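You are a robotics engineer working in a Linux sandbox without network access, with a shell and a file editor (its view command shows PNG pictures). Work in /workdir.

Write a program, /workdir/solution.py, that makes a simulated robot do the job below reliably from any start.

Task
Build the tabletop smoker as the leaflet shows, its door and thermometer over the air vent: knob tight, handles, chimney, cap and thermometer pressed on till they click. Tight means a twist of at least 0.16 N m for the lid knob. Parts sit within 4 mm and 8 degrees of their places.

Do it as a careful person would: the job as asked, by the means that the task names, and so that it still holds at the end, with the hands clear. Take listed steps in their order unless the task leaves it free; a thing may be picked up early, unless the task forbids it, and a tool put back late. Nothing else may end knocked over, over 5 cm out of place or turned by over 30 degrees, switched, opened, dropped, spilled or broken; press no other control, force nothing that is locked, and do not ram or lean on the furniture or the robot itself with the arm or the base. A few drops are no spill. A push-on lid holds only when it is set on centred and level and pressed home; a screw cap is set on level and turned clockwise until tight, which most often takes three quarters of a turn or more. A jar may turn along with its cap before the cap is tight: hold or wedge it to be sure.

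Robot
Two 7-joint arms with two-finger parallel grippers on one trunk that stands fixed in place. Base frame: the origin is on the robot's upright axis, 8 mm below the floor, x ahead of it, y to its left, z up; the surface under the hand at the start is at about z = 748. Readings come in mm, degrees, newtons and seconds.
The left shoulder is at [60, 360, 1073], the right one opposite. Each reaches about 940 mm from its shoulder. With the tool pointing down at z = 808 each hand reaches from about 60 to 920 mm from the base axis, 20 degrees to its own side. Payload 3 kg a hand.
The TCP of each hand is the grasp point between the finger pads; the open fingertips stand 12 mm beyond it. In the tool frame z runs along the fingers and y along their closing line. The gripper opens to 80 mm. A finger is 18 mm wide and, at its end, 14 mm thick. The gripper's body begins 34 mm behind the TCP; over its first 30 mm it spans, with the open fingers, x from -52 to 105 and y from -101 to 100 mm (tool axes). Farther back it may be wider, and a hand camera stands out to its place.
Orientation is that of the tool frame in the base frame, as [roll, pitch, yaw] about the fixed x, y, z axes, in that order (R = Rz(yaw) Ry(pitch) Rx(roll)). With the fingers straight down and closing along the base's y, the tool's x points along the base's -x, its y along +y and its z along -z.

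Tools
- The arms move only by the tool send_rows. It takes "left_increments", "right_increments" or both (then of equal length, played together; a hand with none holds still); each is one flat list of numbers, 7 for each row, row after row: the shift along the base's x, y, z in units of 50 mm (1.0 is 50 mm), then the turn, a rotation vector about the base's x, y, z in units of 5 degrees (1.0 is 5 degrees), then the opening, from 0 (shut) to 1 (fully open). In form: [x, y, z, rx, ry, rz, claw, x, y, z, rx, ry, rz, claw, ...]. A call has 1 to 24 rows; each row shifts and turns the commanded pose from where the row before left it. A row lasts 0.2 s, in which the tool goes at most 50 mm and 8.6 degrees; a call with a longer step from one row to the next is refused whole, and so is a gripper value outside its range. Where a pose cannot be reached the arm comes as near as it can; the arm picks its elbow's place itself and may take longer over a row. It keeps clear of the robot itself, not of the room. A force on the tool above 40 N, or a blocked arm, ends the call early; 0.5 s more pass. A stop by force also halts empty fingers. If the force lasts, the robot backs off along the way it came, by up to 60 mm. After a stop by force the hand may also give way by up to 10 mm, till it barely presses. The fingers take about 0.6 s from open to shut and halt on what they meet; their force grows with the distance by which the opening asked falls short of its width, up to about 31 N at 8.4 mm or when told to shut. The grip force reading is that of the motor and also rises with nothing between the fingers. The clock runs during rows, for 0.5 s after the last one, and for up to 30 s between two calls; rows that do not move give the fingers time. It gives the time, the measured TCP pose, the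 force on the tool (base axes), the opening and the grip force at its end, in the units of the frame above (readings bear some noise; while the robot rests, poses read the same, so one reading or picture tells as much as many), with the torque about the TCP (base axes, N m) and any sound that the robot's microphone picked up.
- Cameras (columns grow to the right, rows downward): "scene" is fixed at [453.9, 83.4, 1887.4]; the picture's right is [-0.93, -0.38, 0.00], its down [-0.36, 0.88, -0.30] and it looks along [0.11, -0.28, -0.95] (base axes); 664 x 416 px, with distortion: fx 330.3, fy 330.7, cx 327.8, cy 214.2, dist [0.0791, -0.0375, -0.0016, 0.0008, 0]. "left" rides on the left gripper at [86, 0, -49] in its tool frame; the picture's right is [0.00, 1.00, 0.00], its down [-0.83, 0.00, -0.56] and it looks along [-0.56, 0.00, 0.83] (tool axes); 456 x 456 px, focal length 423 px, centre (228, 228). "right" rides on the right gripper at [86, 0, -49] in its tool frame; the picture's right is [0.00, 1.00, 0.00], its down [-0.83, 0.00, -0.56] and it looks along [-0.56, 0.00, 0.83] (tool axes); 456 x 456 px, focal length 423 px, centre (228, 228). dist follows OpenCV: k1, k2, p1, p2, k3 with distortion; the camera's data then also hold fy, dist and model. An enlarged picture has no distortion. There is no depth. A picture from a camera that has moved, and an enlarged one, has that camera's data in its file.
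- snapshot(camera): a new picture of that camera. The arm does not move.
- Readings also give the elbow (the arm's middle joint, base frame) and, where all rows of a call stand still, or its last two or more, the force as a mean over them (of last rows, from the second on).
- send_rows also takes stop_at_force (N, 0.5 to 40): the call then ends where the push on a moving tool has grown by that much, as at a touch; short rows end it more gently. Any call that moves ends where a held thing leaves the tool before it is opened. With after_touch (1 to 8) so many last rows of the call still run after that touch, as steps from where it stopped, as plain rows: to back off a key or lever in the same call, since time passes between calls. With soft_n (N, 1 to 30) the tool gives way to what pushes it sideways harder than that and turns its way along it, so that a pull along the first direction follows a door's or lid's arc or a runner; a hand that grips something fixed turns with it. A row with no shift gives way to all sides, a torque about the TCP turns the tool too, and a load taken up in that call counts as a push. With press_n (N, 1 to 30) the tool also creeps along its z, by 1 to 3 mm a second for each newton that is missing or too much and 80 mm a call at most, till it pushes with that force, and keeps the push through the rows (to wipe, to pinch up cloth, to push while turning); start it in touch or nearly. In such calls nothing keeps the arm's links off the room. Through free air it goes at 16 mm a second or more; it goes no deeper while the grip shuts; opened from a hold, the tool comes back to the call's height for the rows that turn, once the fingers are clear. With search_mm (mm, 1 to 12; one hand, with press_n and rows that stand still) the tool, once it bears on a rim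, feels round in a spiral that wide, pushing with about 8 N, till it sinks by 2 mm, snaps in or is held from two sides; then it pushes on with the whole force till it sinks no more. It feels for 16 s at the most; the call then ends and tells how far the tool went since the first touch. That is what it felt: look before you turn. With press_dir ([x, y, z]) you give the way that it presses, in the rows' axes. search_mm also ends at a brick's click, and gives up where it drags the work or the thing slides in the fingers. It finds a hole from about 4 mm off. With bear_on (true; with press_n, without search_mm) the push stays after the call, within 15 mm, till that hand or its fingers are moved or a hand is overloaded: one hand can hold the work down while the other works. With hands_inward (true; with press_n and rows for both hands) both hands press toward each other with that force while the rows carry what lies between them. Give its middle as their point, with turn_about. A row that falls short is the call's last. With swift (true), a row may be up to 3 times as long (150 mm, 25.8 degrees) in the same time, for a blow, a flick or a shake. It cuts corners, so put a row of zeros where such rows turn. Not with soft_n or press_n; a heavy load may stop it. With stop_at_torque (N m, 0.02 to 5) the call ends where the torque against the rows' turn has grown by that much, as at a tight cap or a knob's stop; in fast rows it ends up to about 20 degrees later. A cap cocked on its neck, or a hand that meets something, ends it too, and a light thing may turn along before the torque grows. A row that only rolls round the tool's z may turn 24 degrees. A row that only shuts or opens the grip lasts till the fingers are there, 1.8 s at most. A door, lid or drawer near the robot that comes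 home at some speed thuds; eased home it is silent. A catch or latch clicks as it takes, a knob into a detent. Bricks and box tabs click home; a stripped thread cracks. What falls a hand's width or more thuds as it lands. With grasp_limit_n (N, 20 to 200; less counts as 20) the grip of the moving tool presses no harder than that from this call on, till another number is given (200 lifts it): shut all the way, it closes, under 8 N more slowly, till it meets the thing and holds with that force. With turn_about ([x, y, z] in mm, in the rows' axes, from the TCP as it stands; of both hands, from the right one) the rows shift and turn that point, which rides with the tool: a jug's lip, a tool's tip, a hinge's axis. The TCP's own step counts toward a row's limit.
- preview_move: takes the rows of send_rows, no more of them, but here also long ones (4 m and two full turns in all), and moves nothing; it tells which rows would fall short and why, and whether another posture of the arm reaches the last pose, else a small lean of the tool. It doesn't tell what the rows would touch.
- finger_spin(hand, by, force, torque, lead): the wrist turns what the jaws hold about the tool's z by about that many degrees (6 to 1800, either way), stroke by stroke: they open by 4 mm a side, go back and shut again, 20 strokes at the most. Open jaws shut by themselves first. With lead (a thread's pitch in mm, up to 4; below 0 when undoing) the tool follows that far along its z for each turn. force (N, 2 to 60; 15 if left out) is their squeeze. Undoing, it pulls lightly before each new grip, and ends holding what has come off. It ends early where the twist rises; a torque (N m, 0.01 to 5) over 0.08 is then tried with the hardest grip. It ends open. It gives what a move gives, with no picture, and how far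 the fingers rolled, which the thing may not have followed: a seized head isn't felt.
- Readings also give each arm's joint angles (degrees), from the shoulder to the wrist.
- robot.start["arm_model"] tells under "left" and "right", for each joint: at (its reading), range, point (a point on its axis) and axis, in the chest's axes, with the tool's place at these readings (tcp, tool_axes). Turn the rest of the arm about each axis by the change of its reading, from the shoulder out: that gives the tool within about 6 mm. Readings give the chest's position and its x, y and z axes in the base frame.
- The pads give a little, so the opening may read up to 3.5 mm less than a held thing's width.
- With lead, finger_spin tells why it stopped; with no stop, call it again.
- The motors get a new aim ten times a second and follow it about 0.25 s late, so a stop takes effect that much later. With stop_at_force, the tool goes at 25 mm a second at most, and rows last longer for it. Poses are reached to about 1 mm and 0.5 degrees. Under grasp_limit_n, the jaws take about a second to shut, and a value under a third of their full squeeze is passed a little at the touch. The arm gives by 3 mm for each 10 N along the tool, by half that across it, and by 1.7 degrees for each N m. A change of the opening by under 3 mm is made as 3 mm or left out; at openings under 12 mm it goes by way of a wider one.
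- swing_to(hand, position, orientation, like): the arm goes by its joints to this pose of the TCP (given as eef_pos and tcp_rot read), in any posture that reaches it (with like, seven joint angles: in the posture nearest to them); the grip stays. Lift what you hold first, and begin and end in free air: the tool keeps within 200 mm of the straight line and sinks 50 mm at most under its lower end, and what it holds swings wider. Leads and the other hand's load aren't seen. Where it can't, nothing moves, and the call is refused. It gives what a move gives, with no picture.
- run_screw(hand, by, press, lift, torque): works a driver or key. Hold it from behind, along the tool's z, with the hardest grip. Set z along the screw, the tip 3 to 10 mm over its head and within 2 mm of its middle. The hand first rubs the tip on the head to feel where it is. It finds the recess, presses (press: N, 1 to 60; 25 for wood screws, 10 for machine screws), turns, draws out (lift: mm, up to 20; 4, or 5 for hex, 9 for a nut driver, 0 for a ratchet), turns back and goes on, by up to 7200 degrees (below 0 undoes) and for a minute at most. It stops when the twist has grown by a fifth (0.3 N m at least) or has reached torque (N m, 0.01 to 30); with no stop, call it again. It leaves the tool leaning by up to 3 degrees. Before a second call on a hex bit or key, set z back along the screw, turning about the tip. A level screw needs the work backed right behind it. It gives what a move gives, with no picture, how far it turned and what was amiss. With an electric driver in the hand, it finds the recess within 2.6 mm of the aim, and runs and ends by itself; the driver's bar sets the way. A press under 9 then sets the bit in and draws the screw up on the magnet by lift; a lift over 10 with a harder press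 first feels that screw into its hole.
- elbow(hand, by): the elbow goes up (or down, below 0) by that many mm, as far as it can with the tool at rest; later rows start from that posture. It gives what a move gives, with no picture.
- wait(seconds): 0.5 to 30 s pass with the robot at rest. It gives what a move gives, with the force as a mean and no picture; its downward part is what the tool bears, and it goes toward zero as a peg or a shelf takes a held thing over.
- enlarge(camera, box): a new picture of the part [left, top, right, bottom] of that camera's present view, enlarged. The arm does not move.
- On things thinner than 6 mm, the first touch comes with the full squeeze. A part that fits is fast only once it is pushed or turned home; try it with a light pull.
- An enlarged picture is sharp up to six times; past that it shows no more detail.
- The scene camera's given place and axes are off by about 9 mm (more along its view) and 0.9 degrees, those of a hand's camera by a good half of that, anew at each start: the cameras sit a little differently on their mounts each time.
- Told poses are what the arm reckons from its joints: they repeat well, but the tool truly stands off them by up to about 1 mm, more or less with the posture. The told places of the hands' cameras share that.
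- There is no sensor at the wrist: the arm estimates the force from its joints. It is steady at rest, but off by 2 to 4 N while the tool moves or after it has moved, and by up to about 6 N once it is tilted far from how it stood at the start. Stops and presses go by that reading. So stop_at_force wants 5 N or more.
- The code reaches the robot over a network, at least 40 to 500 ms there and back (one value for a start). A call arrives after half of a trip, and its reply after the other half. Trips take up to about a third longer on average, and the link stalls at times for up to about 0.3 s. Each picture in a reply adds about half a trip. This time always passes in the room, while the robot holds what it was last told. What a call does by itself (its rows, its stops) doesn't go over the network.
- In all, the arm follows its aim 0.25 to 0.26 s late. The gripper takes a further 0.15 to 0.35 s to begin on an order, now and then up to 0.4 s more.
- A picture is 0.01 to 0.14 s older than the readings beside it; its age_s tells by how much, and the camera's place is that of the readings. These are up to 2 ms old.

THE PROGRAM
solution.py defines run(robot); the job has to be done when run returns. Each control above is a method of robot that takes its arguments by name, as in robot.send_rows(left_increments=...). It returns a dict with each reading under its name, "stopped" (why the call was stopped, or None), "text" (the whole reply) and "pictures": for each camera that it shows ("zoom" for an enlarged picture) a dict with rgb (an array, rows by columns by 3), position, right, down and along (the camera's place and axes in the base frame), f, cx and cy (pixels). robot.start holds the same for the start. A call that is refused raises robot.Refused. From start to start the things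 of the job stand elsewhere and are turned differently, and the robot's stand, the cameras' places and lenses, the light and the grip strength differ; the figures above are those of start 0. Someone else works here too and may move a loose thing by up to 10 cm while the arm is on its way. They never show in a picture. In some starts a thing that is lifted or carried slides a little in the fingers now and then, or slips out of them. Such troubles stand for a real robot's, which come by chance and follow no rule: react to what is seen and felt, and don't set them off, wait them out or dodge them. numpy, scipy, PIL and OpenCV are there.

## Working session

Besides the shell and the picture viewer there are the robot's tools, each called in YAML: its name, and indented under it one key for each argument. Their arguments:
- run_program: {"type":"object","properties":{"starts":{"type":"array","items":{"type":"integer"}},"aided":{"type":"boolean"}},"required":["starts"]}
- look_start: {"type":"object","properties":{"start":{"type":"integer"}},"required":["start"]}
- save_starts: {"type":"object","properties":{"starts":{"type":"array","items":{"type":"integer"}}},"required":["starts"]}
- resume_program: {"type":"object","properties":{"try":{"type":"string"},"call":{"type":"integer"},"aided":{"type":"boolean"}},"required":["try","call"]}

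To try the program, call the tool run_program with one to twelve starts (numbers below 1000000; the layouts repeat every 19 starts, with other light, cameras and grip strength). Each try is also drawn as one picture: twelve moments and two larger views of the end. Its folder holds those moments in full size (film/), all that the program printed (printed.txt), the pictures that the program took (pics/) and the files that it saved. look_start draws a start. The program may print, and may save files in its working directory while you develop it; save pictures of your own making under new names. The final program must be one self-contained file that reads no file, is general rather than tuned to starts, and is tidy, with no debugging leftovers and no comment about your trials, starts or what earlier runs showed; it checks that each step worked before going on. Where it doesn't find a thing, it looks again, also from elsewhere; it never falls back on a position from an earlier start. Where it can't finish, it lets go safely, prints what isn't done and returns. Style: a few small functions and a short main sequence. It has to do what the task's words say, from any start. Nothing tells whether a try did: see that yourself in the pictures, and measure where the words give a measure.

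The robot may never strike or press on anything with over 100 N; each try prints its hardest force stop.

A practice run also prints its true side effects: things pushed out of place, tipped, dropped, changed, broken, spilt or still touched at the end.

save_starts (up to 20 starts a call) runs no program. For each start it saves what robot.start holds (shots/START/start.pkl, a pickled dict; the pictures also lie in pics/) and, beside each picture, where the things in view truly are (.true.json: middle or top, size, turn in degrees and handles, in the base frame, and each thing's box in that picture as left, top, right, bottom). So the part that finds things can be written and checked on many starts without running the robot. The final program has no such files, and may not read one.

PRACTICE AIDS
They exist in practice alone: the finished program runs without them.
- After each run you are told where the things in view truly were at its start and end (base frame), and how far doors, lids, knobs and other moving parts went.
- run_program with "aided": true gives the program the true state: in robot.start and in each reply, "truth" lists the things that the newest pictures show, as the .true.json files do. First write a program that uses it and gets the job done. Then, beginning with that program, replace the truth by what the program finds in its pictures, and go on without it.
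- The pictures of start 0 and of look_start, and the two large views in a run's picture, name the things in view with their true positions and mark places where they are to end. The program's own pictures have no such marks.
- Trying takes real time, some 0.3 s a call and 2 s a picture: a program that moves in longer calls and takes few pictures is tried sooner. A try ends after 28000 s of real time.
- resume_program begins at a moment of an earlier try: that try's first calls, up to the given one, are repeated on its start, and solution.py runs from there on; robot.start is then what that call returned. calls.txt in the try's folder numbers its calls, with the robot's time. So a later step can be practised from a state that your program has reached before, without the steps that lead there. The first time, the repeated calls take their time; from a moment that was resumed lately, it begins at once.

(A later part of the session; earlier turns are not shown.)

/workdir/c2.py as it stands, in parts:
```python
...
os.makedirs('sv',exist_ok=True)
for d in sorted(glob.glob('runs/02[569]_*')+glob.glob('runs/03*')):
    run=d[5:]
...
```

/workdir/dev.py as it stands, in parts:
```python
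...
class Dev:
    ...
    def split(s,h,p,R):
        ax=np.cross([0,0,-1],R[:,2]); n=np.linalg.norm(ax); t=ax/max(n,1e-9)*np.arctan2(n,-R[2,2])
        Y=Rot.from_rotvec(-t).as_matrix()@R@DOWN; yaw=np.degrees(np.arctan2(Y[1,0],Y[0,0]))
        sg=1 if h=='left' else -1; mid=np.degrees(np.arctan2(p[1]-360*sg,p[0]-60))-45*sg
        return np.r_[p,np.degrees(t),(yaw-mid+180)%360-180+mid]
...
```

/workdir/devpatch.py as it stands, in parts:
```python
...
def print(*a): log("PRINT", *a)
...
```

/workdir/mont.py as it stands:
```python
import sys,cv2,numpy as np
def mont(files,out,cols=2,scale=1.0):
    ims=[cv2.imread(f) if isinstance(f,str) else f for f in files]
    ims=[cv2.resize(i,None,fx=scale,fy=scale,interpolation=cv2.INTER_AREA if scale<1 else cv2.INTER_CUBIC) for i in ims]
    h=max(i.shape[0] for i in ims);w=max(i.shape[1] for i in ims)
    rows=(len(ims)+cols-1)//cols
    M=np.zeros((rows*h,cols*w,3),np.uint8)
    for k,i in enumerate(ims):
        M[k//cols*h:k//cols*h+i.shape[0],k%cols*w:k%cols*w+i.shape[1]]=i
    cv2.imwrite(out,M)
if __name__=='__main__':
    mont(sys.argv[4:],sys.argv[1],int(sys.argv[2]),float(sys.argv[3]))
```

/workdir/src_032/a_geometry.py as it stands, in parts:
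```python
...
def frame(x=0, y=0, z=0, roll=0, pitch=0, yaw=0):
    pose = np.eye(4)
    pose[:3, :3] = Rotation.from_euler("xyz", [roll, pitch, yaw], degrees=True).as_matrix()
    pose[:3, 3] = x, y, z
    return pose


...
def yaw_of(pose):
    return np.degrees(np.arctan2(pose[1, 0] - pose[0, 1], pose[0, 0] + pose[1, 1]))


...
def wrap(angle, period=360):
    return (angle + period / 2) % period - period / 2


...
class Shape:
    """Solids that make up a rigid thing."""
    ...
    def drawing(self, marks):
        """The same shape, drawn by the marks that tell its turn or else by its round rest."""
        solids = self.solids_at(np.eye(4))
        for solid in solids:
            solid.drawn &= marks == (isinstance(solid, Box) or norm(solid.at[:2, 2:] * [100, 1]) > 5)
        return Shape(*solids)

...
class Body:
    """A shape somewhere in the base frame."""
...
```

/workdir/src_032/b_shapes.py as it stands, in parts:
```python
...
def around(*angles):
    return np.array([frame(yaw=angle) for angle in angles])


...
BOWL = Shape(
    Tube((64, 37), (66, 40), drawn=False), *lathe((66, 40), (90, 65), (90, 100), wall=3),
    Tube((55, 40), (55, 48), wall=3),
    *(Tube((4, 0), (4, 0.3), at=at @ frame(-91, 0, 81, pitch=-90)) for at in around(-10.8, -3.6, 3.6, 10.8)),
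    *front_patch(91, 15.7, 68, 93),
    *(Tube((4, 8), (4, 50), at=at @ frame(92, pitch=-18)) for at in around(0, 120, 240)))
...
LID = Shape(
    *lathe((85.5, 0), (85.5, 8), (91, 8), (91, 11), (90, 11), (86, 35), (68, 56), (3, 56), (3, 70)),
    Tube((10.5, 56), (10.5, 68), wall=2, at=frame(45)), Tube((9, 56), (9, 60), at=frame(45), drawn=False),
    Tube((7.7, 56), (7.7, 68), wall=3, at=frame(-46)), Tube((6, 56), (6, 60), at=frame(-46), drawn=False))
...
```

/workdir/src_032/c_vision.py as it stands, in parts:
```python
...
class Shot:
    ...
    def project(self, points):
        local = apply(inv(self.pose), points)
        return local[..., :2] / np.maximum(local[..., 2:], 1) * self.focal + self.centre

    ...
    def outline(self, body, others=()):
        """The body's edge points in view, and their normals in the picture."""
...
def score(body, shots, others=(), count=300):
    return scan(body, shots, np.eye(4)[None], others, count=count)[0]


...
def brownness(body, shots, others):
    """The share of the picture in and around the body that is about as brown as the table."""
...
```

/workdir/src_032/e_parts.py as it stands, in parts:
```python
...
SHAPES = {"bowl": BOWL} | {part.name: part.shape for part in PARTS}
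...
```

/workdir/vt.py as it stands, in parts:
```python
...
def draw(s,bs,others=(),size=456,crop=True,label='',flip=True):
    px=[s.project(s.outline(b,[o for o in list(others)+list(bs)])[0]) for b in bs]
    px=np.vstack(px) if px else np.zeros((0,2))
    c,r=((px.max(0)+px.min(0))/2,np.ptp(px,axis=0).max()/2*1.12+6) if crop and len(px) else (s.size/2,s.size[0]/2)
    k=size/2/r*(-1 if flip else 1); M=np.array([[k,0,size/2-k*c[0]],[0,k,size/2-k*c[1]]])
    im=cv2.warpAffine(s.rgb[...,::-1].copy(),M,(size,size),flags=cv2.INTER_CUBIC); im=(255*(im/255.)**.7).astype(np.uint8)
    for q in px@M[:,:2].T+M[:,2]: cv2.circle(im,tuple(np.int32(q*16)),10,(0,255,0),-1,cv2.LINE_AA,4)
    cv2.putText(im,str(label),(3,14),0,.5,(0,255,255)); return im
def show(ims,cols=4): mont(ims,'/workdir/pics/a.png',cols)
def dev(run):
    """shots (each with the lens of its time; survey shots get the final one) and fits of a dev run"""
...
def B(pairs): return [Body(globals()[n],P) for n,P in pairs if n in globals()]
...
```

View /workdir/pics/a.png

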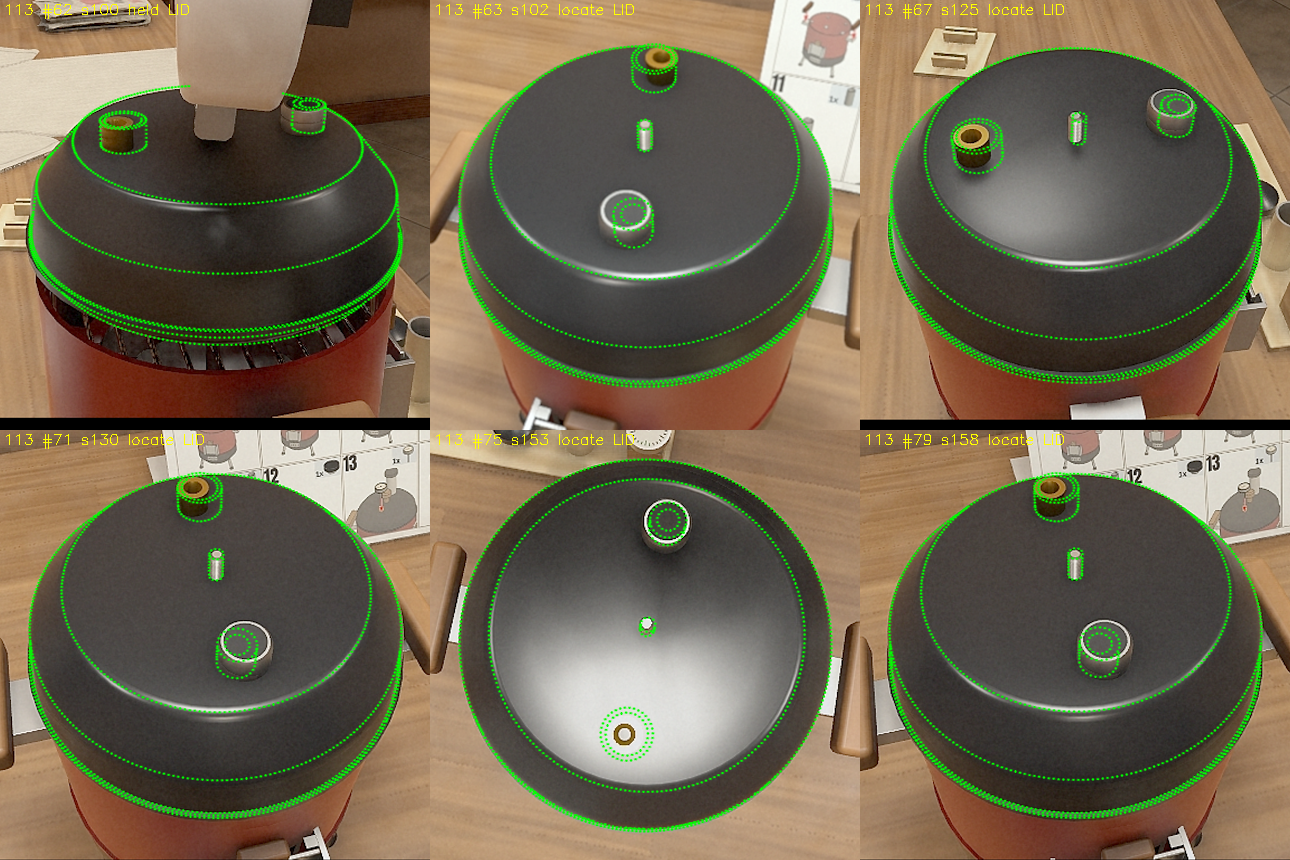

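```bash
cd /workdir && export OMP_NUM_THREADS=1 OPENBLAS_NUM_THREADS=1 && cat > l1.py <<'EOF'
from vt import *
marks=LID.drawing(True)
def best(P,shots,others):
    return max((score(Body(marks,P@frame(yaw=y)),shots,others,count=30000),y) for y in range(-10,11,2))
def ratio(P,shots,others,k):
    ring=Body(Shape(LID.solids[k]),P); v=[]
    for s in shots:
        px=s.project(s.outline(ring,others+[Body(LID,P)])[0]); c,r=np.int32(px+.5).T; v.extend(s.rgb[r,c]+5.)
    v=np.sum(v,0); return v[0]/v[2]
for d in sorted(glob.glob('runs/02[569]_*')+glob.glob('runs/03*')):
    run=d[5:]; S,D=dev(run); st=D['states']['basket']; P=st['things']['lid'][1]; others=B([v for k,v in st['things'].items() if k!='lid'])
    sh=[S[i] for i in range(16)]; out=run.replace('_start',' ').ljust(9)+f"{yaw_of(P):5.0f}"
    cases=[(P,sh,others)]+[(f['pose'],[S[i] for i in f['shots']],B(f['others'])) for f in D['fits'] if f['shape']=='LID' and f['part']=='lid' and f['who']=='locate' and f['slack'][5]==8][:3]
    for P,sh,others in cases:
        (a,y),(b,_)=best(P,sh,others),best(P@frame(yaw=180),sh,others)
        out+=f" | {a:.2f}/{b:.2f} c {ratio(P,sh,others,-2)/ratio(P,sh,others,-4):.2f}".replace('0.','.')
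    print(out,flush=True)
EOF
timeout 570 python3 l1.py
```

```text
025 22      31 | .03/.02 c 1.92 | .01/.01 c 2.33 | .02/.01 c 2.05 | .01/.00 c 1.98
025 23       9 | .02/.02 c 1.83
025 24      14 | .02/.02 c 2.04 | .01/.00 c 2.12 | .02/.01 c 2.59 | .01/.00 c 2.07
025 29       9 | .03/.02 c 1.55 | .01/.00 c 2.10 | .02/.00 c 2.25 | .01/.00 c 1.87
025 30     -21 | .03/.03 c 2.29 | .01/.00 c 1.55 | .02/.01 c 1.68 | .01/.00 c 2.19
025 34     -23 | .03/.03 c 1.68 | .00/.00 c 1.72 | .01/.00 c 1.91 | .02/.01 c 1.94
025 35       8 | .03/.02 c 1.65 | .01/.00 c 2.50 | .02/.01 c 2.15 | .01/.00 c 2.10
025 36      42 | .03/.03 c 1.68 | .01/.00 c 2.31 | .01/.00 c 1.48 | .01/.00 c 1.93
026 21      37 | .03/.02 c 1.93 | .01/.00 c 2.24 | .02/.00 c 2.11 | .01/.00 c 2.15
026 25      18 | .03/.03 c 2.14 | .01/.00 c 1.60 | .02/.01 c 1.68 | .01/.00 c 2.17
026 26      23 | .02/.02 c 2.03 | .01/.00 c 1.61 | .02/.01 c 1.74 | .01/.00 c 2.23
026 28      16 | .02/.02 c 1.78 | .01/.00 c 2.06 | .02/.01 c 2.01 | .01/.00 c 1.66
026 31      17 | .03/.02 c 1.92 | .01/.00 c 2.24 | .02/.01 c 2.00 | .01/.00 c 2.07
026 32      23 | .02/.02 c 2.31
026 37      26 | .03/.02 c 1.75 | .01/.00 c 1.96 | .02/.00 c 1.81 | .01/.00 c 1.92
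026 42       9 | .02/.02 c 1.66 | .01/.00 c 2.27 | .02/.00 c 2.31 | .01/.00 c 2.08
029 1007    36 | .02/.02 c 2.20 | .01/.01 c 1.68 | .01/.01 c 1.63 | .01/.00 c 2.18
029 1015    30 | .02/.02 c 2.13 | .01/.00 c 2.48 | .02/.01 c 2.21 | .01/.00 c 2.13
029 1018   -20 | .02/.01 c 2.03
029 2027    22 | .02/.02 c 2.31 | .01/.00 c 2.48 | .02/.01 c 2.25 | .01/.00 c 2.11
029 2033    36 | .02/.02 c 2.29
029 27      29 | .02/.02 c 2.29 | .01/.00 c 2.18 | .02/.01 c 2.05 | .01/.00 c 2.22
029 32      23 | .02/.02 c 2.25
029 33     -22 | .03/.02 c 1.93 | .01/.00 c 1.05 | .02/.01 c 1.27 | .01/.00 c 2.15
030 1018   -21 | .02/.01 c 2.12 | .01/.00 c 1.88 | .02/.01 c 2.03 | .01/.00 c 2.13
030 2033    36 | .02/.02 c 2.20 | .01/.01 c 2.59 | .02/.01 c 2.24 | .01/.00 c 2.29
030 32      23 | .02/.02 c 2.29 | .01/.00 c 2.51 | .02/.01 c 2.19 | .01/.00 c 2.17
030 38     -10 | .03/.03 c 1.94 | .01/.00 c 1.13 | .02/.01 c 1.36 | .01/.00 c 2.09
030 39      10 | .03/.02 c 1.72 | .01/.00 c 2.67 | .02/.01 c 2.35 | .01/.00 c 2.23
030 40      37 | .03/.02 c 1.72 | .01/.00 c 2.16 | .02/.01 c 2.01 | .01/.00 c 1.99
030 43      14 | .02/.02 c 2.16 | .01/.00 c 2.26 | .02/.01 c 2.77 | .01/.00 c 2.27
030 45      23 | .02/.02 c 2.16 | .01/.00 c 1.65 | .02/.01 c 1.80 | .01/.00 c 2.30
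031 100     14 | .02/.02 c 2.04 | .01/.00 c 2.16 | .01/.01 c 2.63 | .01/.00 c 2.05
031 101   -162 | .02/.02 c .71 | .01/.01 c .88 | .01/.02 c .81 | .00/.01 c .61
031 102     23 | .03/.02 c 1.68 | .01/.00 c 2.12 | .02/.01 c 2.10 | .01/.00 c 2.03
031 103     30 | .02/.02 c 2.32 | .01/.01 c 2.77 | .02/.01 c 2.40 | .01/.00 c 2.22
031 104     16 | .02/.02 c 2.17 | .01/.00 c 2.40 | .02/.01 c 2.22 | .01/.00 c 2.06
031 105      9 | .03/.02 c 1.66 | .01/.00 c 2.27 | .02/.00 c 2.20 | .01/.00 c 1.92
031 106    -21 | .03/.02 c 2.17 | .01/.00 c 1.15 | .02/.01 c 1.36 | .00/.00 c .82
031 107     17 | .03/.03 c 2.07 | .01/.00 c 2.37 | .02/.01 c 2.09 | .01/.00 c 2.02
032 108    -23 | .03/.03 c 2.20 | .01/.00 c 2.33 | .02/.01 c 1.91 | .01/.00 c 2.15
032 109    -22 | .03/.03 c 2.06 | .01/.01 c 1.50 | .02/.01 c 1.68 | .01/.00 c 2.20
032 110    -23 | .03/.03 c 1.53 | .01/.01 c 1.11 | .02/.01 c 1.36 | .01/.00 c 2.07
032 111      8 | .03/.02 c 1.61 | .01/.00 c 2.53 | .02/.01 c 2.22 | .01/.00 c 2.07
032 112     42 | .04/.03 c 1.64 | .01/.00 c 2.22 | .02/.01 c 2.31 | .01/.00 c 2.07
032 113   -154 | .02/.02 c .74 | .00/.01 c .87 | .01/.02 c .78 | .00/.01 c .53
032 114    -10 | .03/.03 c 1.99 | .01/.00 c 1.03 | .02/.01 c 1.26 | .01/.00 c 2.11
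032 115     10 | .03/.02 c 1.59 | .01/.00 c 2.37 | .02/.01 c 2.12 | .01/.00 c 1.93
```

```bash
cd /workdir && export OMP_NUM_THREADS=1 OPENBLAS_NUM_THREADS=1 && grep -E "(locate|held) LID" runs/031_start106/out.txt | sed 's/  */ /g' | cut -c1-150 | head -12; cat > l2.py <<'EOF'
from vt import *
exec(open('l1.py').read().split('for d in')[0].split('\n',1)[1])
R=[]
for d in sorted(glob.glob('runs/02[569]_*')+glob.glob('runs/03*')):
    run=d[5:]; S,D=dev(run); out=run.replace('_start',' ').ljust(9); seen=set()
    for f in D['fits']:
        if f['shape']=='LID' and f['part'] in('lid','knob') and f['who']=='locate' and 'face' in D['shots'][f['shots'][0]]['tag'] and f['shots'][0] not in seen:
            seen.add(f['shots'][0]); P,sh,others=f['pose'],[S[i] for i in f['shots']],B(f['others'])
            M=np.array([score(Body(marks,P@frame(yaw=y)),sh,others,count=30000) for y in range(0,360,2)])*1e4; Y=abs(wrap(np.arange(0,360,2)))
            out+=f" | {M[Y<=4].max():.0f}/{M[Y>10].max():.0f} {ratio(P,sh,others,-2)/ratio(P,sh,others,-4):.1f}"
    print(out,flush=True)
EOF
timeout 570 python3 l2.py
```

```text
926|474 fit#59 locate LID [77] by [ 0.1 0.4 0.8 0. -0. -0.6] at [ 612.3 -375.4 746.6 -21.4] score [0.37]
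938|481 fit#60 locate LID [77, 78] by [ 0.3 -0.1 0.5 -0.1 0.1 0.5] at [ 612.6 -375.4 747.1 -21. ] score [0.37, 0.32]
971|503 fit#62 held LID [79, 80] by [ 0.1 -0. -0.1 -0.9 0.3 -1.4] at [ 697.3 -162. 977.7 -26.4] score [0.22, 0.27]
996|517 fit#63 locate LID [82] by [ 0.2 -0.5 0.5 -0. -0.1 -0.8] at [ 697.3 -162. 958.3 -25.8] score [0.32]
998|519 fit#65 locate LID [82] by [ 0.8 0.2 0.2 -0.2 -0.3 -0.1] at [ 697.6 -162.1 958.4 -26. ] score [0.31]
1013|524 fit#66 locate LID [84] by [-1. 2.5 1. 0. -0. 1. ] at [ 696.3 -159.5 959.4 -24.9] score [0.32]
1085|564 fit#71 locate LID [90] by [-0.8 -0.9 1. 0. 0. 11.4] at [ 695.6 -160.1 960. -14.2] score [0.34]
1418|691 fit#74 locate LID [92] by [-0.6 -1.3 0.3 0. 0.1 -5.1] at [ 694.8 -160.6 960.2 -19.4] score [0.32]
1418|691 fit#75 locate LID [92] by [-0.1 0. 0.1 0. 0.1 0.4] at [ 694.7 -160.6 960.3 -49.1] score [0.4]
1444|703 fit#76 locate LID [93] by [-0.8 0.1 -0. 0. 0.1 -0.1] at [ 693.9 -160.5 960.2 -24.6] score [0.41]
1444|703 fit#77 locate LID [93] by [-0. 0. 0. 0. 0. -0.] at [ 693.9 -160.5 960.3 -24.6] score [0.41]
1449|706 fit#78 locate LID [94] by [-0.1 -0. 0. 0. 0. 0. ] at [ 693.8 -160.5 960.3 -24.6] score [0.41]
025 22    | 106/44 2.0 | 106/44 2.1 | 90/42 1.7 | 100/39 2.1
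025 23   
025 24    | 106/44 2.1 | 105/45 2.0 | 83/41 1.6 | 102/39 1.9
025 29    | 110/43 1.9 | 111/42 2.1 | 94/42 1.5 | 102/36 2.1
025 30    | 103/45 2.2 | 107/43 2.2 | 89/43 2.0 | 98/39 2.1 | 94/41 2.1
025 34    | 107/43 2.0 | 107/42 2.0 | 103/41 2.0 | 104/45 2.0 | 104/39 2.0
025 35    | 105/45 2.1 | 103/43 2.1 | 105/40 2.0 | 85/39 2.1 | 90/38 2.2
025 36    | 107/43 2.1 | 106/45 2.1 | 86/44 1.7 | 98/33 2.1
026 21    | 107/38 2.1 | 107/39 2.1 | 86/42 1.7 | 100/39 2.0 | 102/37 1.9
026 25    | 108/44 2.2 | 108/43 2.1 | 88/44 1.7 | 99/42 2.1
026 26    | 93/42 2.2 | 94/39 2.2 | 71/40 1.8 | 85/41 2.0
026 28    | 111/45 1.7 | 111/44 1.7 | 106/44 1.7 | 11/97 1.0 | 103/42 1.9
026 31    | 102/43 2.1 | 103/42 2.0 | 86/44 1.7 | 99/40 2.1
026 32   
026 37    | 109/43 1.9 | 111/42 1.9 | 93/43 1.5 | 103/40 2.1
026 42    | 103/40 2.1 | 108/40 2.1 | 93/42 1.6 | 101/40 2.1 | 98/43 2.2
029 1007  | 106/45 2.2 | 93/42 2.0 | 80/48 2.0 | 100/44 2.1 | 99/42 2.2 | 105/43 2.2 | 100/41 2.1
029 1015  | 109/43 2.1 | 108/43 2.0 | 97/41 1.9 | 102/42 2.0 | 103/40 2.0 | 105/38 2.2 | 102/42 2.0
029 1018 
029 2027  | 107/43 2.1 | 106/44 2.1 | 104/46 2.1 | 103/41 2.0 | 104/37 2.2 | 103/43 2.1
029 2033 
029 27    | 99/39 2.2 | 102/41 2.2 | 83/39 1.7 | 100/37 2.2 | 102/30 2.5 | 95/37 2.1
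029 32   
029 33    | 102/41 2.1 | 103/38 2.2 | 86/38 1.8 | 99/39 2.0 | 101/35 2.3 | 96/40 2.0
030 1018  | 102/44 2.1 | 104/42 2.1 | 106/43 2.1 | 82/43 1.7 | 14/95 0.7 | 95/42 2.1
030 2033  | 106/46 2.3 | 97/50 2.2 | 83/46 2.1 | 99/39 2.3
030 32    | 107/45 2.2 | 109/44 2.1 | 88/45 1.7 | 105/41 2.2
030 38    | 103/44 2.1 | 102/43 2.1 | 98/42 2.0 | 100/42 2.0 | 96/41 2.1
030 39    | 104/42 2.2 | 106/43 2.3 | 102/44 2.3 | 82/43 1.8 | 101/42 2.2 | 102/41 2.3
030 40    | 109/42 2.0 | 109/41 2.2 | 96/43 1.7 | 102/48 2.2
030 43    | 104/38 2.3 | 100/39 2.2 | 85/40 1.8 | 95/44 2.2
030 45    | 107/44 2.0 | 108/46 2.1 | 95/42 1.8 | 105/43 2.0
031 100   | 109/45 2.0 | 109/46 2.0 | 111/45 2.0 | 111/45 2.0 | 109/43 2.0 | 106/44 2.0 | 103/39 2.1 | 101/39 2.0
031 101   | 44/103 0.6 | 47/105 0.6 | 36/89 0.5 | 45/106 0.6 | 107/45 2.3 | 100/44 2.0
031 102   | 107/44 2.0 | 106/45 2.0 | 87/44 1.7 | 101/42 2.0
031 103   | 101/42 2.2 | 99/40 2.2 | 84/42 1.8 | 94/38 2.2
031 104   | 108/45 2.1 | 107/46 2.1 | 87/45 1.7 | 104/40 2.1
031 105   | 104/40 1.9 | 103/38 1.9 | 88/37 1.6 | 96/34 2.2
031 106   | 12/108 0.8 | 13/104 0.9 | 13/85 0.7 | 14/106 0.8 | 107/40 2.0
031 107   | 109/45 2.0 | 107/44 2.0 | 83/44 1.7 | 104/39 2.2
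032 108   | 102/40 2.2 | 104/42 2.1 | 84/41 1.7 | 93/39 2.1 | 95/39 2.1
032 109   | 103/45 2.2 | 103/49 2.1 | 104/47 2.1 | 105/47 2.1 | 98/43 2.0
032 110   | 106/45 2.1 | 106/45 2.1 | 91/43 1.7 | 106/43 2.0
032 111   | 100/44 2.1 | 98/42 2.1 | 76/43 1.7 | 98/37 2.1
032 112   | 105/44 2.1 | 105/43 2.1 | 80/45 1.7 | 101/41 1.9 | 99/40 2.0
032 113   | 43/108 0.5 | 40/103 0.7 | 42/103 0.7 | 45/105 0.5 | 51/101 0.6 | 44/94 0.6 | 108/32 2.1 | 101/33 1.9
032 114   | 104/43 2.1 | 104/45 2.2 | 85/42 1.8 | 99/41 2.1
032 115   | 112/42 1.9 | 111/42 2.0 | 94/42 1.7 | 99/42 2.1
```

```bash
cd /workdir && export OMP_NUM_THREADS=1 OPENBLAS_NUM_THREADS=1 && cat > l3.py <<'EOF'
from vt import *
marks=LID.drawing(True); GROMMET=Shape(LID.solids[-2]); A=np.arange(-180,180,2)
def circ(f):
    P,sh,others=f['pose'],[S[i] for i in f['shots']],B(f['others'])
    M=np.array([score(Body(marks,P@frame(yaw=y)),sh,others,count=30000) for y in A])*1e4; y=A[M.argmax()]
    return f"{y:4d} {M.max():3.0f}/{M[abs(wrap(A-y))>10].max():3.0f} ={wrap(yaw_of(P)+y-bowl):4.0f}"
for d in sorted(glob.glob('runs/02[569]_*')+glob.glob('runs/03*')):
    run=d[5:]; S,D=dev(run); st=D['states']['basket']; P=st['things']['lid'][1]; others=B([v for k,v in st['things'].items() if k!='lid']); bowl=yaw_of(st['things']['bowl'][1])
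    sh=[S[i] for i in range(16)]; out=run.replace('_start',' ').ljust(9)+'/'.join(f"{brownness(Body(GROMMET,P@t),sh,others):.2f}" for t in around(0,180))
    for f in [f for f in D['fits'] if f['shape']=='LID' and f['part']=='lid' and (f['who']=='held' or f['slack'][5]==8 and len(f['shots'])==1)][:3]: out+=f" | {f['who'][0]}"+circ(f)
    print(out,flush=True)
EOF
timeout 575 python3 l3.py
```

```text
025 22   0.67/0.12 | l   0 113/ 54 =  11 | h   0 104/ 45 =   1 | l   0 106/ 44 =  -0
025 23   0.69/0.10
025 24   0.66/0.14 | l   0 107/ 44 =  -8 | h   0 115/ 39 =   0 | l   0 106/ 44 =   1
025 29   0.61/0.05 | l   0 109/ 40 =   1 | h   0 125/ 42 =  -0 | l   0 110/ 43 =   0
025 30   0.65/0.03 | l   0  96/ 47 =   3 | h   0 104/ 44 =   0 | l   0 103/ 45 =   0
025 34   0.60/0.04 | l -52  16/ 13 = -52 | l   0 106/ 42 =   1 | h   0  97/ 55 =   3
025 35   0.68/0.15 | l   0  98/ 45 =   1 | h   0  77/ 41 =   2 | l   0 105/ 45 =   3
025 36   0.59/0.13 | l   0 105/ 43 =  23 | l   0 106/ 41 =  23 | h   0  93/ 25 =   1
026 21   0.64/0.03 | l   0 105/ 34 =   9 | h   0 110/ 37 =   1 | l   0 107/ 38 =   0
026 25   0.65/0.06 | l   0 104/ 35 = -10 | h   0 112/ 47 =   1 | l   0 108/ 44 =   0
026 26   0.68/0.15 | l   0 104/ 41 =  12 | h   0  89/ 42 =   1 | l   0  93/ 42 =  -0
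026 28   0.67/0.17 | l   0 107/ 40 =   1 | h   0 134/ 48 =   0 | l   0 111/ 45 =   2
026 31   0.67/0.15 | l   0 110/ 48 =  -0 | h   0 103/ 37 =  -1 | l   0 102/ 43 =   1
026 32   0.66/0.13
026 37   0.63/0.06 | l   0 111/ 38 =  12 | h   0 139/ 51 =   0 | l   0 109/ 43 =  -0
026 42   0.67/0.15 | l   0 107/ 39 =   0 | h   0 105/ 43 =   1 | l   0 103/ 40 =   0
029 1007 0.69/0.16 | l   0 103/ 52 =  19 | h   0  82/ 38 =   0 | l   0 106/ 45 =   0
029 1015 0.69/0.35 | l   0 106/ 45 =   5 | h   0 148/ 46 =   0 | l   0 109/ 43 =   3
029 1018 0.68/0.29
029 2027 0.67/0.09 | l   0 100/ 50 = -23 | h   0 155/ 54 =   1 | l   0 107/ 43 =   0
029 2033 0.70/0.17
029 27   0.66/0.11 | l   0  93/ 35 =   6 | h   0 152/ 54 =   1 | l   0  99/ 39 =   0
029 32   0.68/0.16
029 33   0.65/0.12 | l   0 106/ 45 =   6 | h   0 123/ 44 =   0 | l   0 102/ 41 =  -2
030 1018 0.68/0.31 | l   0 108/ 44 =   4 | h   0  88/ 35 =   1 | l   0 102/ 44 =   8
030 2033 0.70/0.16 | l   0 102/ 52 =  19 | h   0  89/ 28 =   0 | l   0 106/ 46 =  -0
030 32   0.65/0.17 | l   0 103/ 45 = -23 | h   0 114/ 50 =  -0 | l   0 107/ 45 =  -0
030 38   0.65/0.05 | l   0 105/ 45 =  19 | h   0  96/ 41 =   1 | l   0 103/ 44 =  -0
030 39   0.74/0.25 | l   0 104/ 44 =   0 | h   0  98/ 43 =   1 | l   0 104/ 42 =  -5
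030 40   0.66/0.16 | l  -2 104/ 41 =   8 | h   0 105/ 40 =  -0 | l   0 109/ 42 =   0
030 43   0.70/0.20 | l   0 106/ 42 =  -8 | h   0 122/ 56 =   1 | l   0 104/ 38 =   1
030 45   0.71/0.19 | l   0 112/ 47 =  11 | l   0 109/ 43 =  12 | h   0 111/ 37 =   0
031 100  0.67/0.09 | l  -2 104/ 47 =  -9 | h   0  92/ 44 =  -1 | l   0 109/ 45 =   2
031 101  0.22/0.73 | l-180  98/ 52 = -10 | h-180 101/ 44 =-179 | l-180 103/ 44 =-179
031 102  0.65/0.06 | l   0 109/ 45 =  11 | h   0 123/ 47 =   0 | l   0 107/ 44 =  -0
031 103  0.69/0.25 | l   0  94/ 57 =   4 | h   0  86/ 51 =   0 | l   0 101/ 42 =   0
031 104  0.70/0.21 | l   0 108/ 45 =   0 | h   0 134/ 53 =   0 | l   0 108/ 45 =   0
031 105  0.65/0.13 | l   0 105/ 34 =   0 | h   0 106/ 43 =   0 | l   0 104/ 40 =  -0
031 106  0.67/0.06 | l   0 101/ 47 =   3 | h   2 111/ 45 =   0 | l -26 108/ 39 = -27
031 107  0.67/0.07 | l   0 110/ 48 =  -0 | h   0 109/ 41 =  -0 | l   0 109/ 45 =   1
032 108  0.65/0.03 | l   0 100/ 47 = -23 | h   0 105/ 40 =   0 | l   0 102/ 40 =  -0
032 109  0.67/0.03 | l   0 106/ 51 =   5 | h   0 141/ 46 =   0 | l   0 103/ 45 =  -0
032 110  0.51/0.03 | l   0 105/ 51 =  -0 | h   0 106/ 38 =   0 | l   0 106/ 45 =   0
032 111  0.61/0.07 | l   0 100/ 45 =   0 | h   0  91/ 35 =  -1 | l   0 100/ 44 =   0
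032 112  0.59/0.09 | l   0 103/ 46 =  23 | h   0 105/ 39 =   1 | l   0 105/ 44 =   0
032 113  0.05/0.64 | l-180 105/ 47 =  12 | h-178  72/ 46 =-178 | l 176 108/ 43 =-174
032 114  0.66/0.05 | l   0 105/ 49 =  19 | h   0 140/ 47 =  -0 | l   0 104/ 43 =  -1
032 115  0.60/0.05 | l   0 103/ 43 =   1 | h   0 138/ 55 =  -0 | l   0 112/ 42 =  -0
```

```bash
cd /workdir && for r in 031_start106 030_start1018 030_start39; do awk '/ == /{on=index($0,"== lid")>0} on' runs/$r/out.txt | awk '/choose/{if(!c++)print} /HOLD/{on=1} /locate LID/{if(on)exit} on' | sed 's/  */ /g' | cut -c1-190; done; sed -n '505,514p' runs/031_start106/calls.txt | cut -c1-260
```

```text
902|466 choose_grasp right grip 5 tilt 0 lean 0/0 final True seated True j3 -1.9
971|503 line_up HOLD lid [ 0.1 0. -0.1 -1. -0.1 -1.4]
977|507 . reach/feel/follow r {'stop_at_force': 6} [ 696.5 -162.2 1044.1] F [-0.5 2.6 -3.3] Tz -0.01 w 5.2
977|507 feel reach off [-0.1 0.5 0.1]
982|511 . insert/feel/follow r {'stop_at_force': 6} [ 696. -162.1 1032.2] F [-1.7 2. -3.9] Tz -0.01 w 5.4 stopped in row 6 
982|511 feel insert off [-0.6 0.6 3.2]
982|511 insert IN lid [-0.4 0.4 1.2 0.1 -0.4 0.2]
984|512 . let_go/jaws/stay r {} [ 696.2 -162.8 1032. ] F [-1.6 0.7 0.1] Tz -0.12 w 18.3
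878|463 choose_grasp right grip 5 tilt 0 lean 0/0 final True seated True j3 -19.7
931|493 line_up HOLD lid [-0.4 1.3 -0.5 -0.1 0.1 0.9]
937|497 . reach/feel/follow r {'stop_at_force': 6} [ 615.7 -367.7 1036.3] F [ 4.2 2.4 -3.3] Tz -0.01 w 5.4
937|497 feel reach off [-0.1 -0.1 -0.5]
942|501 . insert/feel/follow r {'stop_at_force': 6} [ 616.3 -368.2 1024.2] F [ 0.8 3.8 -2.2] Tz -0.13 w 5.4 stopped in row 6 
942|501 feel insert off [ 0.5 -0.6 2.4]
942|501 insert IN lid [ 0.6 -0.1 0.4 0.1 0.1 -0.4]
943|502 . let_go/jaws/stay r {} [ 616.3 -368.3 1024.4] F [1.5 1.8 0.2] Tz -0.06 w 18.4
904|465 choose_grasp right grip 4 tilt 12 lean 12/12 final True seated True j3 -6.0
966|499 line_up HOLD lid [-0.5 -0.1 -0. -0.4 0. 0.1]
972|503 . reach/feel/follow r {'stop_at_force': 6} [ 722.9 55.4 1045.2] F [ 0.1 0.4 -2.7] Tz -0.14 w 5.2
972|503 feel reach off [-0.5 0.8 0.8]
977|507 . insert/feel/follow r {'stop_at_force': 6} [ 723.1 54.8 1031.9] F [-1. -0.7 0.1] Tz -0.05 w 5.2
977|507 feel insert off [-0.3 0.2 2.5]
977|507 insert IN lid [-0.1 0.6 0.5 0.2 -0.2 0.4]
979|508 . let_go/jaws/stay r {} [ 723.2 54.9 1032. ] F [ 0. -0.4 0.5] Tz -0.04 w 18.1
505 974.6 s send_rows
506 975.6 s send_rows
507 976.7 s send_rows
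508 977.6 s send_rows
509 978.5 s send_rows
510 979.5 s send_rows
511 981.8 s send_rows
512 983.5 s send_rows
513 985.3 s send_rows
514 990.6 s send_rows
```

```bash
cd /workdir && export OMP_NUM_THREADS=1 OPENBLAS_NUM_THREADS=1 && cat > l4.py <<'EOF'
from vt import *
for d in sorted(glob.glob('runs/02[569]_*')+glob.glob('runs/03*')):
    run=d[5:]; S,D=dev(run); st=D['states']['basket']; sh=[S[i] for i in range(16)]; out=run.replace('_start',' ').ljust(9)
    for name,A in (('bowl',[0,-120,120,-7,7,180,-31,31]),('barrel',[0,180,60,-60,120,-120]),('grate',[0,90,10,-10])):
        P=st['things'][name][1]; others=B([v for k,v in st['things'].items() if k!=name]); marks=SHAPES[name].drawing(True)
        M=np.array([score(Body(marks,P@frame(yaw=y)),sh,others,count=30000) for y in A])*1e3
        out+=f" | {name} {M[0]:.0f}/{M[1:].max():.0f}@{A[1+M[1:].argmax()]}"
    print(out,flush=True)
EOF
timeout 575 python3 l4.py
```

```text
025 22    | bowl 20/13@-120 | barrel 116/89@180 | grate 97/21@10
025 23    | bowl 21/12@120 | barrel 109/85@180 | grate 94/27@-10
025 24    | bowl 22/13@7 | barrel 116/95@180 | grate 107/17@10
025 29    | bowl 24/16@-120 | barrel 94/58@180 | grate 131/19@-10
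025 30    | bowl 20/13@120 | barrel 40/13@180 | grate 96/26@10
025 34    | bowl 23/14@120 | barrel 49/21@180 | grate 78/32@-10
025 35    | bowl 19/11@-7 | barrel 74/48@180 | grate 99/22@-10
025 36    | bowl 20/12@120 | barrel 117/93@180 | grate 126/19@10
026 21    | bowl 20/12@120 | barrel 113/87@180 | grate 123/19@10
026 25    | bowl 23/12@-120 | barrel 86/57@180 | grate 105/25@10
026 26    | bowl 23/17@120 | barrel 83/49@180 | grate 92/29@10
026 28    | bowl 23/15@-120 | barrel 90/62@180 | grate 102/17@10
026 31    | bowl 19/12@-120 | barrel 119/94@180 | grate 106/20@10
026 32    | bowl 18/14@-120 | barrel 85/51@180 | grate 65/10@10
026 37    | bowl 22/15@-120 | barrel 105/73@180 | grate 104/24@10
026 42    | bowl 22/13@120 | barrel 107/83@180 | grate 108/24@10
029 1007  | bowl 19/12@-120 | barrel 72/49@180 | grate 63/14@10
029 1015  | bowl 21/13@-7 | barrel 91/58@180 | grate 81/15@-10
029 1018  | bowl 12/11@-120 | barrel 83/56@180 | grate 57/25@10
029 2027  | bowl 18/14@-120 | barrel 81/48@180 | grate 61/11@10
029 2033  | bowl 19/12@-120 | barrel 79/53@180 | grate 71/13@10
029 27    | bowl 20/13@7 | barrel 90/59@180 | grate 81/15@-10
029 32    | bowl 19/14@-120 | barrel 86/52@180 | grate 64/9@10
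029 33    | bowl 19/12@-7 | barrel 56/23@180 | grate 81/30@10
030 1018  | bowl 12/11@120 | barrel 83/56@180 | grate 58/25@10
030 2033  | bowl 19/13@-120 | barrel 78/52@180 | grate 72/13@10
030 32    | bowl 19/13@-120 | barrel 86/52@180 | grate 64/10@10
030 38    | bowl 15/11@120 | barrel 53/29@180 | grate 72/28@-10
030 39    | bowl 19/11@-7 | barrel 116/94@180 | grate 119/18@-10
030 40    | bowl 19/11@120 | barrel 114/89@180 | grate 92/25@10
030 43    | bowl 18/11@-120 | barrel 109/88@180 | grate 74/25@10
030 45    | bowl 26/17@120 | barrel 67/41@180 | grate 98/26@-10
031 100   | bowl 22/13@-120 | barrel 115/94@180 | grate 100/16@10
031 101   | bowl 22/13@-120 | barrel 91/60@180 | grate 101/25@10
031 102   | bowl 27/19@120 | barrel 75/46@180 | grate 121/21@10
031 103   | bowl 19/11@-7 | barrel 83/55@180 | grate 63/14@-10
031 104   | bowl 22/15@-120 | barrel 96/67@180 | grate 111/17@10
031 105   | bowl 22/14@-120 | barrel 85/52@180 | grate 114/22@10
031 106   | bowl 21/13@120 | barrel 40/14@180 | grate 103/25@10
031 107   | bowl 19/11@-120 | barrel 116/92@180 | grate 103/19@10
032 108   | bowl 16/11@7 | barrel 48/22@180 | grate 79/26@10
032 109   | bowl 19/12@120 | barrel 56/23@180 | grate 78/27@10
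032 110   | bowl 23/14@-120 | barrel 53/21@180 | grate 86/27@-10
032 111   | bowl 21/12@-120 | barrel 80/52@180 | grate 125/19@10
032 112   | bowl 21/14@-120 | barrel 119/94@180 | grate 124/18@10
032 113   | bowl 21/14@-120 | barrel 105/75@180 | grate 127/18@10
032 114   | bowl 14/11@120 | barrel 46/27@180 | grate 71/26@10
032 115   | bowl 23/16@-120 | barrel 116/95@180 | grate 104/20@10
```

```bash
cd /workdir && export OMP_NUM_THREADS=1 OPENBLAS_NUM_THREADS=1 && cat > l5.py <<'EOF'
from vt import *
VENT=Shape(*BOWL.solids[4:-3]); marks=BOWL.drawing(True); ims=[]
for d in sorted(glob.glob('runs/02[569]_*')+glob.glob('runs/03*')):
    run=d[5:]; S,D=dev(run); f=next(f for f in D['fits'] if f['shape']=='BOWL'); P,sh,others=f['pose'],[S[i] for i in f['shots']],B(f['others'])
    A=np.arange(-180,180,4); M=np.array([score(Body(VENT,P@frame(yaw=y)),sh,others+[Body(BOWL,P@frame(yaw=y))]) for y in A])
    N=np.array([score(Body(marks,P@frame(yaw=y)),sh,others,count=30000) for y in A])*1e4
    out=run.replace('_start',' ').ljust(9)+f"vent {M[A==0][0]:.2f}/{M[abs(A)>40].max():.2f} all {N[A==0][0]:.0f}/{N[abs(A)>40].max():.0f}"
    st=D['states']['basket']; P=st['things']['bowl'][1]; others=B(st['things'].values())
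    each=[score(Body(VENT,P),[S[i]],others,count=30000)*1e4 for i in range(16)]
    print(out,' '.join(f'{e:2.0f}' for e in each),flush=True)
    if run in('030_start1018','032_start114'):
        ims+=[draw(sh[0],[],size=400)]+[draw(S[i],[Body(marks,P)],others,size=400,label=i) for i in np.argsort(each)[::-1][:2]]
show(ims,3)
EOF
timeout 575 python3 l5.py
```

```text
025 22   vent 0.34/0.27 all 94/52  0  8 35  0  0  0  0  0  0  0 43  0  0  0 26  0
025 23   vent 0.34/0.27 all 101/49  0  7 40  0  0  0 12  0  0  0 42  0  0  0 17  0
025 24   vent 0.36/0.28 all 107/52  0 27 39  0  0  0  0  1  0  0 41  0  0  0 23  0
025 29   vent 0.37/0.25 all 105/46  0 18 47  0  0  0 11  0  0  0 40  0  0  0 15  0
025 30   vent 0.36/0.30 all 94/55  0  0 46  0  0  0 26  0  0 27 40  0  0  0  0  0
025 34   vent 0.35/0.28 all 96/53  0  0 42  0  0  0 26  0  0 23 33  0  0  0  1  0
025 35   vent 0.37/0.24 all 106/45  0 14 38  0  0  0  9  0  0  0 45  0  0  0 19  0
025 36   vent 0.35/0.29 all 100/51  0 13 38  0  0  0  2  0  0  0 45  0  0  0 19  0
026 21   vent 0.37/0.29 all 99/51  0  0 35  0  0  0  0  0  0  3 47  0  0  0 32  0
026 25   vent 0.36/0.30 all 106/57  0  0 25  0  0  0  0  0  0 41 42  0  0  0 31 15
026 26   vent 0.35/0.29 all 93/53  0  0 28  0  0  0  7  0  0 40 37  0  0  0 20 18
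026 28   vent 0.35/0.25 all 96/46  0 31 38  0  0  0  0  1  0  0 42  0  0  0 22  0
026 31   vent 0.36/0.26 all 102/51  0  0 40  0  0  0  1  0  0  0 48  0  0  0 25  0
026 32   vent 0.36/0.29 all 98/56  0 33 47 27  0  7  0  0  0  0 22  0  0  0  1  0
026 37   vent 0.37/0.27 all 109/53  0  0 39  0  0  0  7  0  0  6 42  0  0  0 24  0
026 42   vent 0.36/0.26 all 110/48  0 10 43  0  0  0  9  0  0  0 42  0  0  0 19  0
029 1007 vent 0.35/0.26 all 100/53  0 36 37  1  0 23  0  0  0  0 23  0  0  0 11  0
029 1015 vent 0.34/0.26 all 94/48  0 40 45  9  0 22  0  0  0  0 32  0  0  0 16  0
029 1018 vent 0.37/0.29 all 104/52  0  0  0  0  0  0  0  0  0 38  0 13  0  9  0  0
029 2027 vent 0.33/0.29 all 99/53  0 27 40 25  0  6  0  0  0  0 17  0  0  0  0  0
029 2033 vent 0.38/0.28 all 104/52  0 38 39  1  0 24  0  0  0  0 22  0  0  0  2  0
029 27   vent 0.37/0.26 all 95/49  0 33 47  7  0 22  0  0  0  0 31  0  0  0 11  0
029 32   vent 0.38/0.30 all 116/58  0 34 48 29  0  7  0  0  0  0 17  0  0  0  2  0
029 33   vent 0.37/0.28 all 101/49  0  0  4  0  0  0  3  0  0 39 48 20  0 21  0  0
030 1018 vent 0.37/0.29 all 98/50  0  0  0  0  0  0  0  0  0 37  0 12  0  9  0  0
030 2033 vent 0.38/0.28 all 105/51  0 42 39  1  0 24  0  0  0  0 21  0  0  0  4  0
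030 32   vent 0.37/0.29 all 112/56  0 32 47 26  0  6  0  0  0  0 18  0  0  0  3  0
030 38   vent 0.39/0.30 all 111/57  0  0  0  0  0  0  4  0  0 31 43 10  0  9  0  0
030 39   vent 0.35/0.27 all 101/49  0  7 42  0  0  0  8  0  0  0 45  0  0  0 17  0
030 40   vent 0.36/0.30 all 102/52  0  0 27  0  0  0  0  0  0  1 44  0  0  0 31  0
030 43   vent 0.35/0.27 all 102/52  0 26 34  0  0  0  0  1  0  0 27  0  0  0 17  0
030 45   vent 0.34/0.25 all 94/44  0  0 29  0  0  0  6  0  0 39 40  0  0  0 24 22
031 100  vent 0.33/0.27 all 91/46  0 31 43  0  0  0  0  2  0  0 35  0  0  0 23  0
031 101  vent 0.34/0.27 all 101/55  0  0 26  0  0  0  0  0  0 44 46  0  0  0 29 11
031 102  vent 0.34/0.30 all 96/55  0  0 36  0  0  0  6  0  0 41 44  0  0  0 24 20
031 103  vent 0.32/0.26 all 82/46  0 31 40  6  0 20  0  0  0  0 34  0  0  0 11  0
031 104  vent 0.37/0.26 all 101/46  0 35 44  0  0  0  0  0  0  0 42  0  0  0 22  0
031 105  vent 0.36/0.24 all 101/46  0 20 43  0  0  0 11  1  0  0 45  0  0  0 14  0
031 106  vent 0.34/0.29 all 93/52  0  0 44  0  0  0 22  0  0 28 36  0  0  0  0 -0
031 107  vent 0.35/0.25 all 98/44  0  0 41  0  0  0  1  0  0  0 50  0  0  0 28  0
032 108  vent 0.37/0.25 all 100/45  0  0  0  0  0  0  1  0  0 44 33  2  0 29  1  0
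032 109  vent 0.37/0.31 all 111/58  0  0  8  0  0  0  4  0  0 30 43 22  0 21  0  0
032 110  vent 0.34/0.26 all 98/50  0  0 45  0  0  0 31  0  0 19 36  0  0  0  1  0
032 111  vent 0.36/0.26 all 93/42  0 20 40  0  0  0  8  0  0  0 38  0  0  0 18  0
032 112  vent 0.34/0.30 all 99/56  0 19 38  0  0  0  3  0  0  0 47  0  0  0 22  0
032 113  vent 0.33/0.28 all 95/51  0  0 43  0  0  0  6  0  0  2 39  0  0  0 21  0
032 114  vent 0.37/0.32 all 104/57  0  0  0  0  0  0  2  0  0 29 41 10  0  9  0  0
032 115  vent 0.36/0.26 all 99/49  0 22 44  0  0  0  7  0  0  0 44  0  0  0 17  0
```

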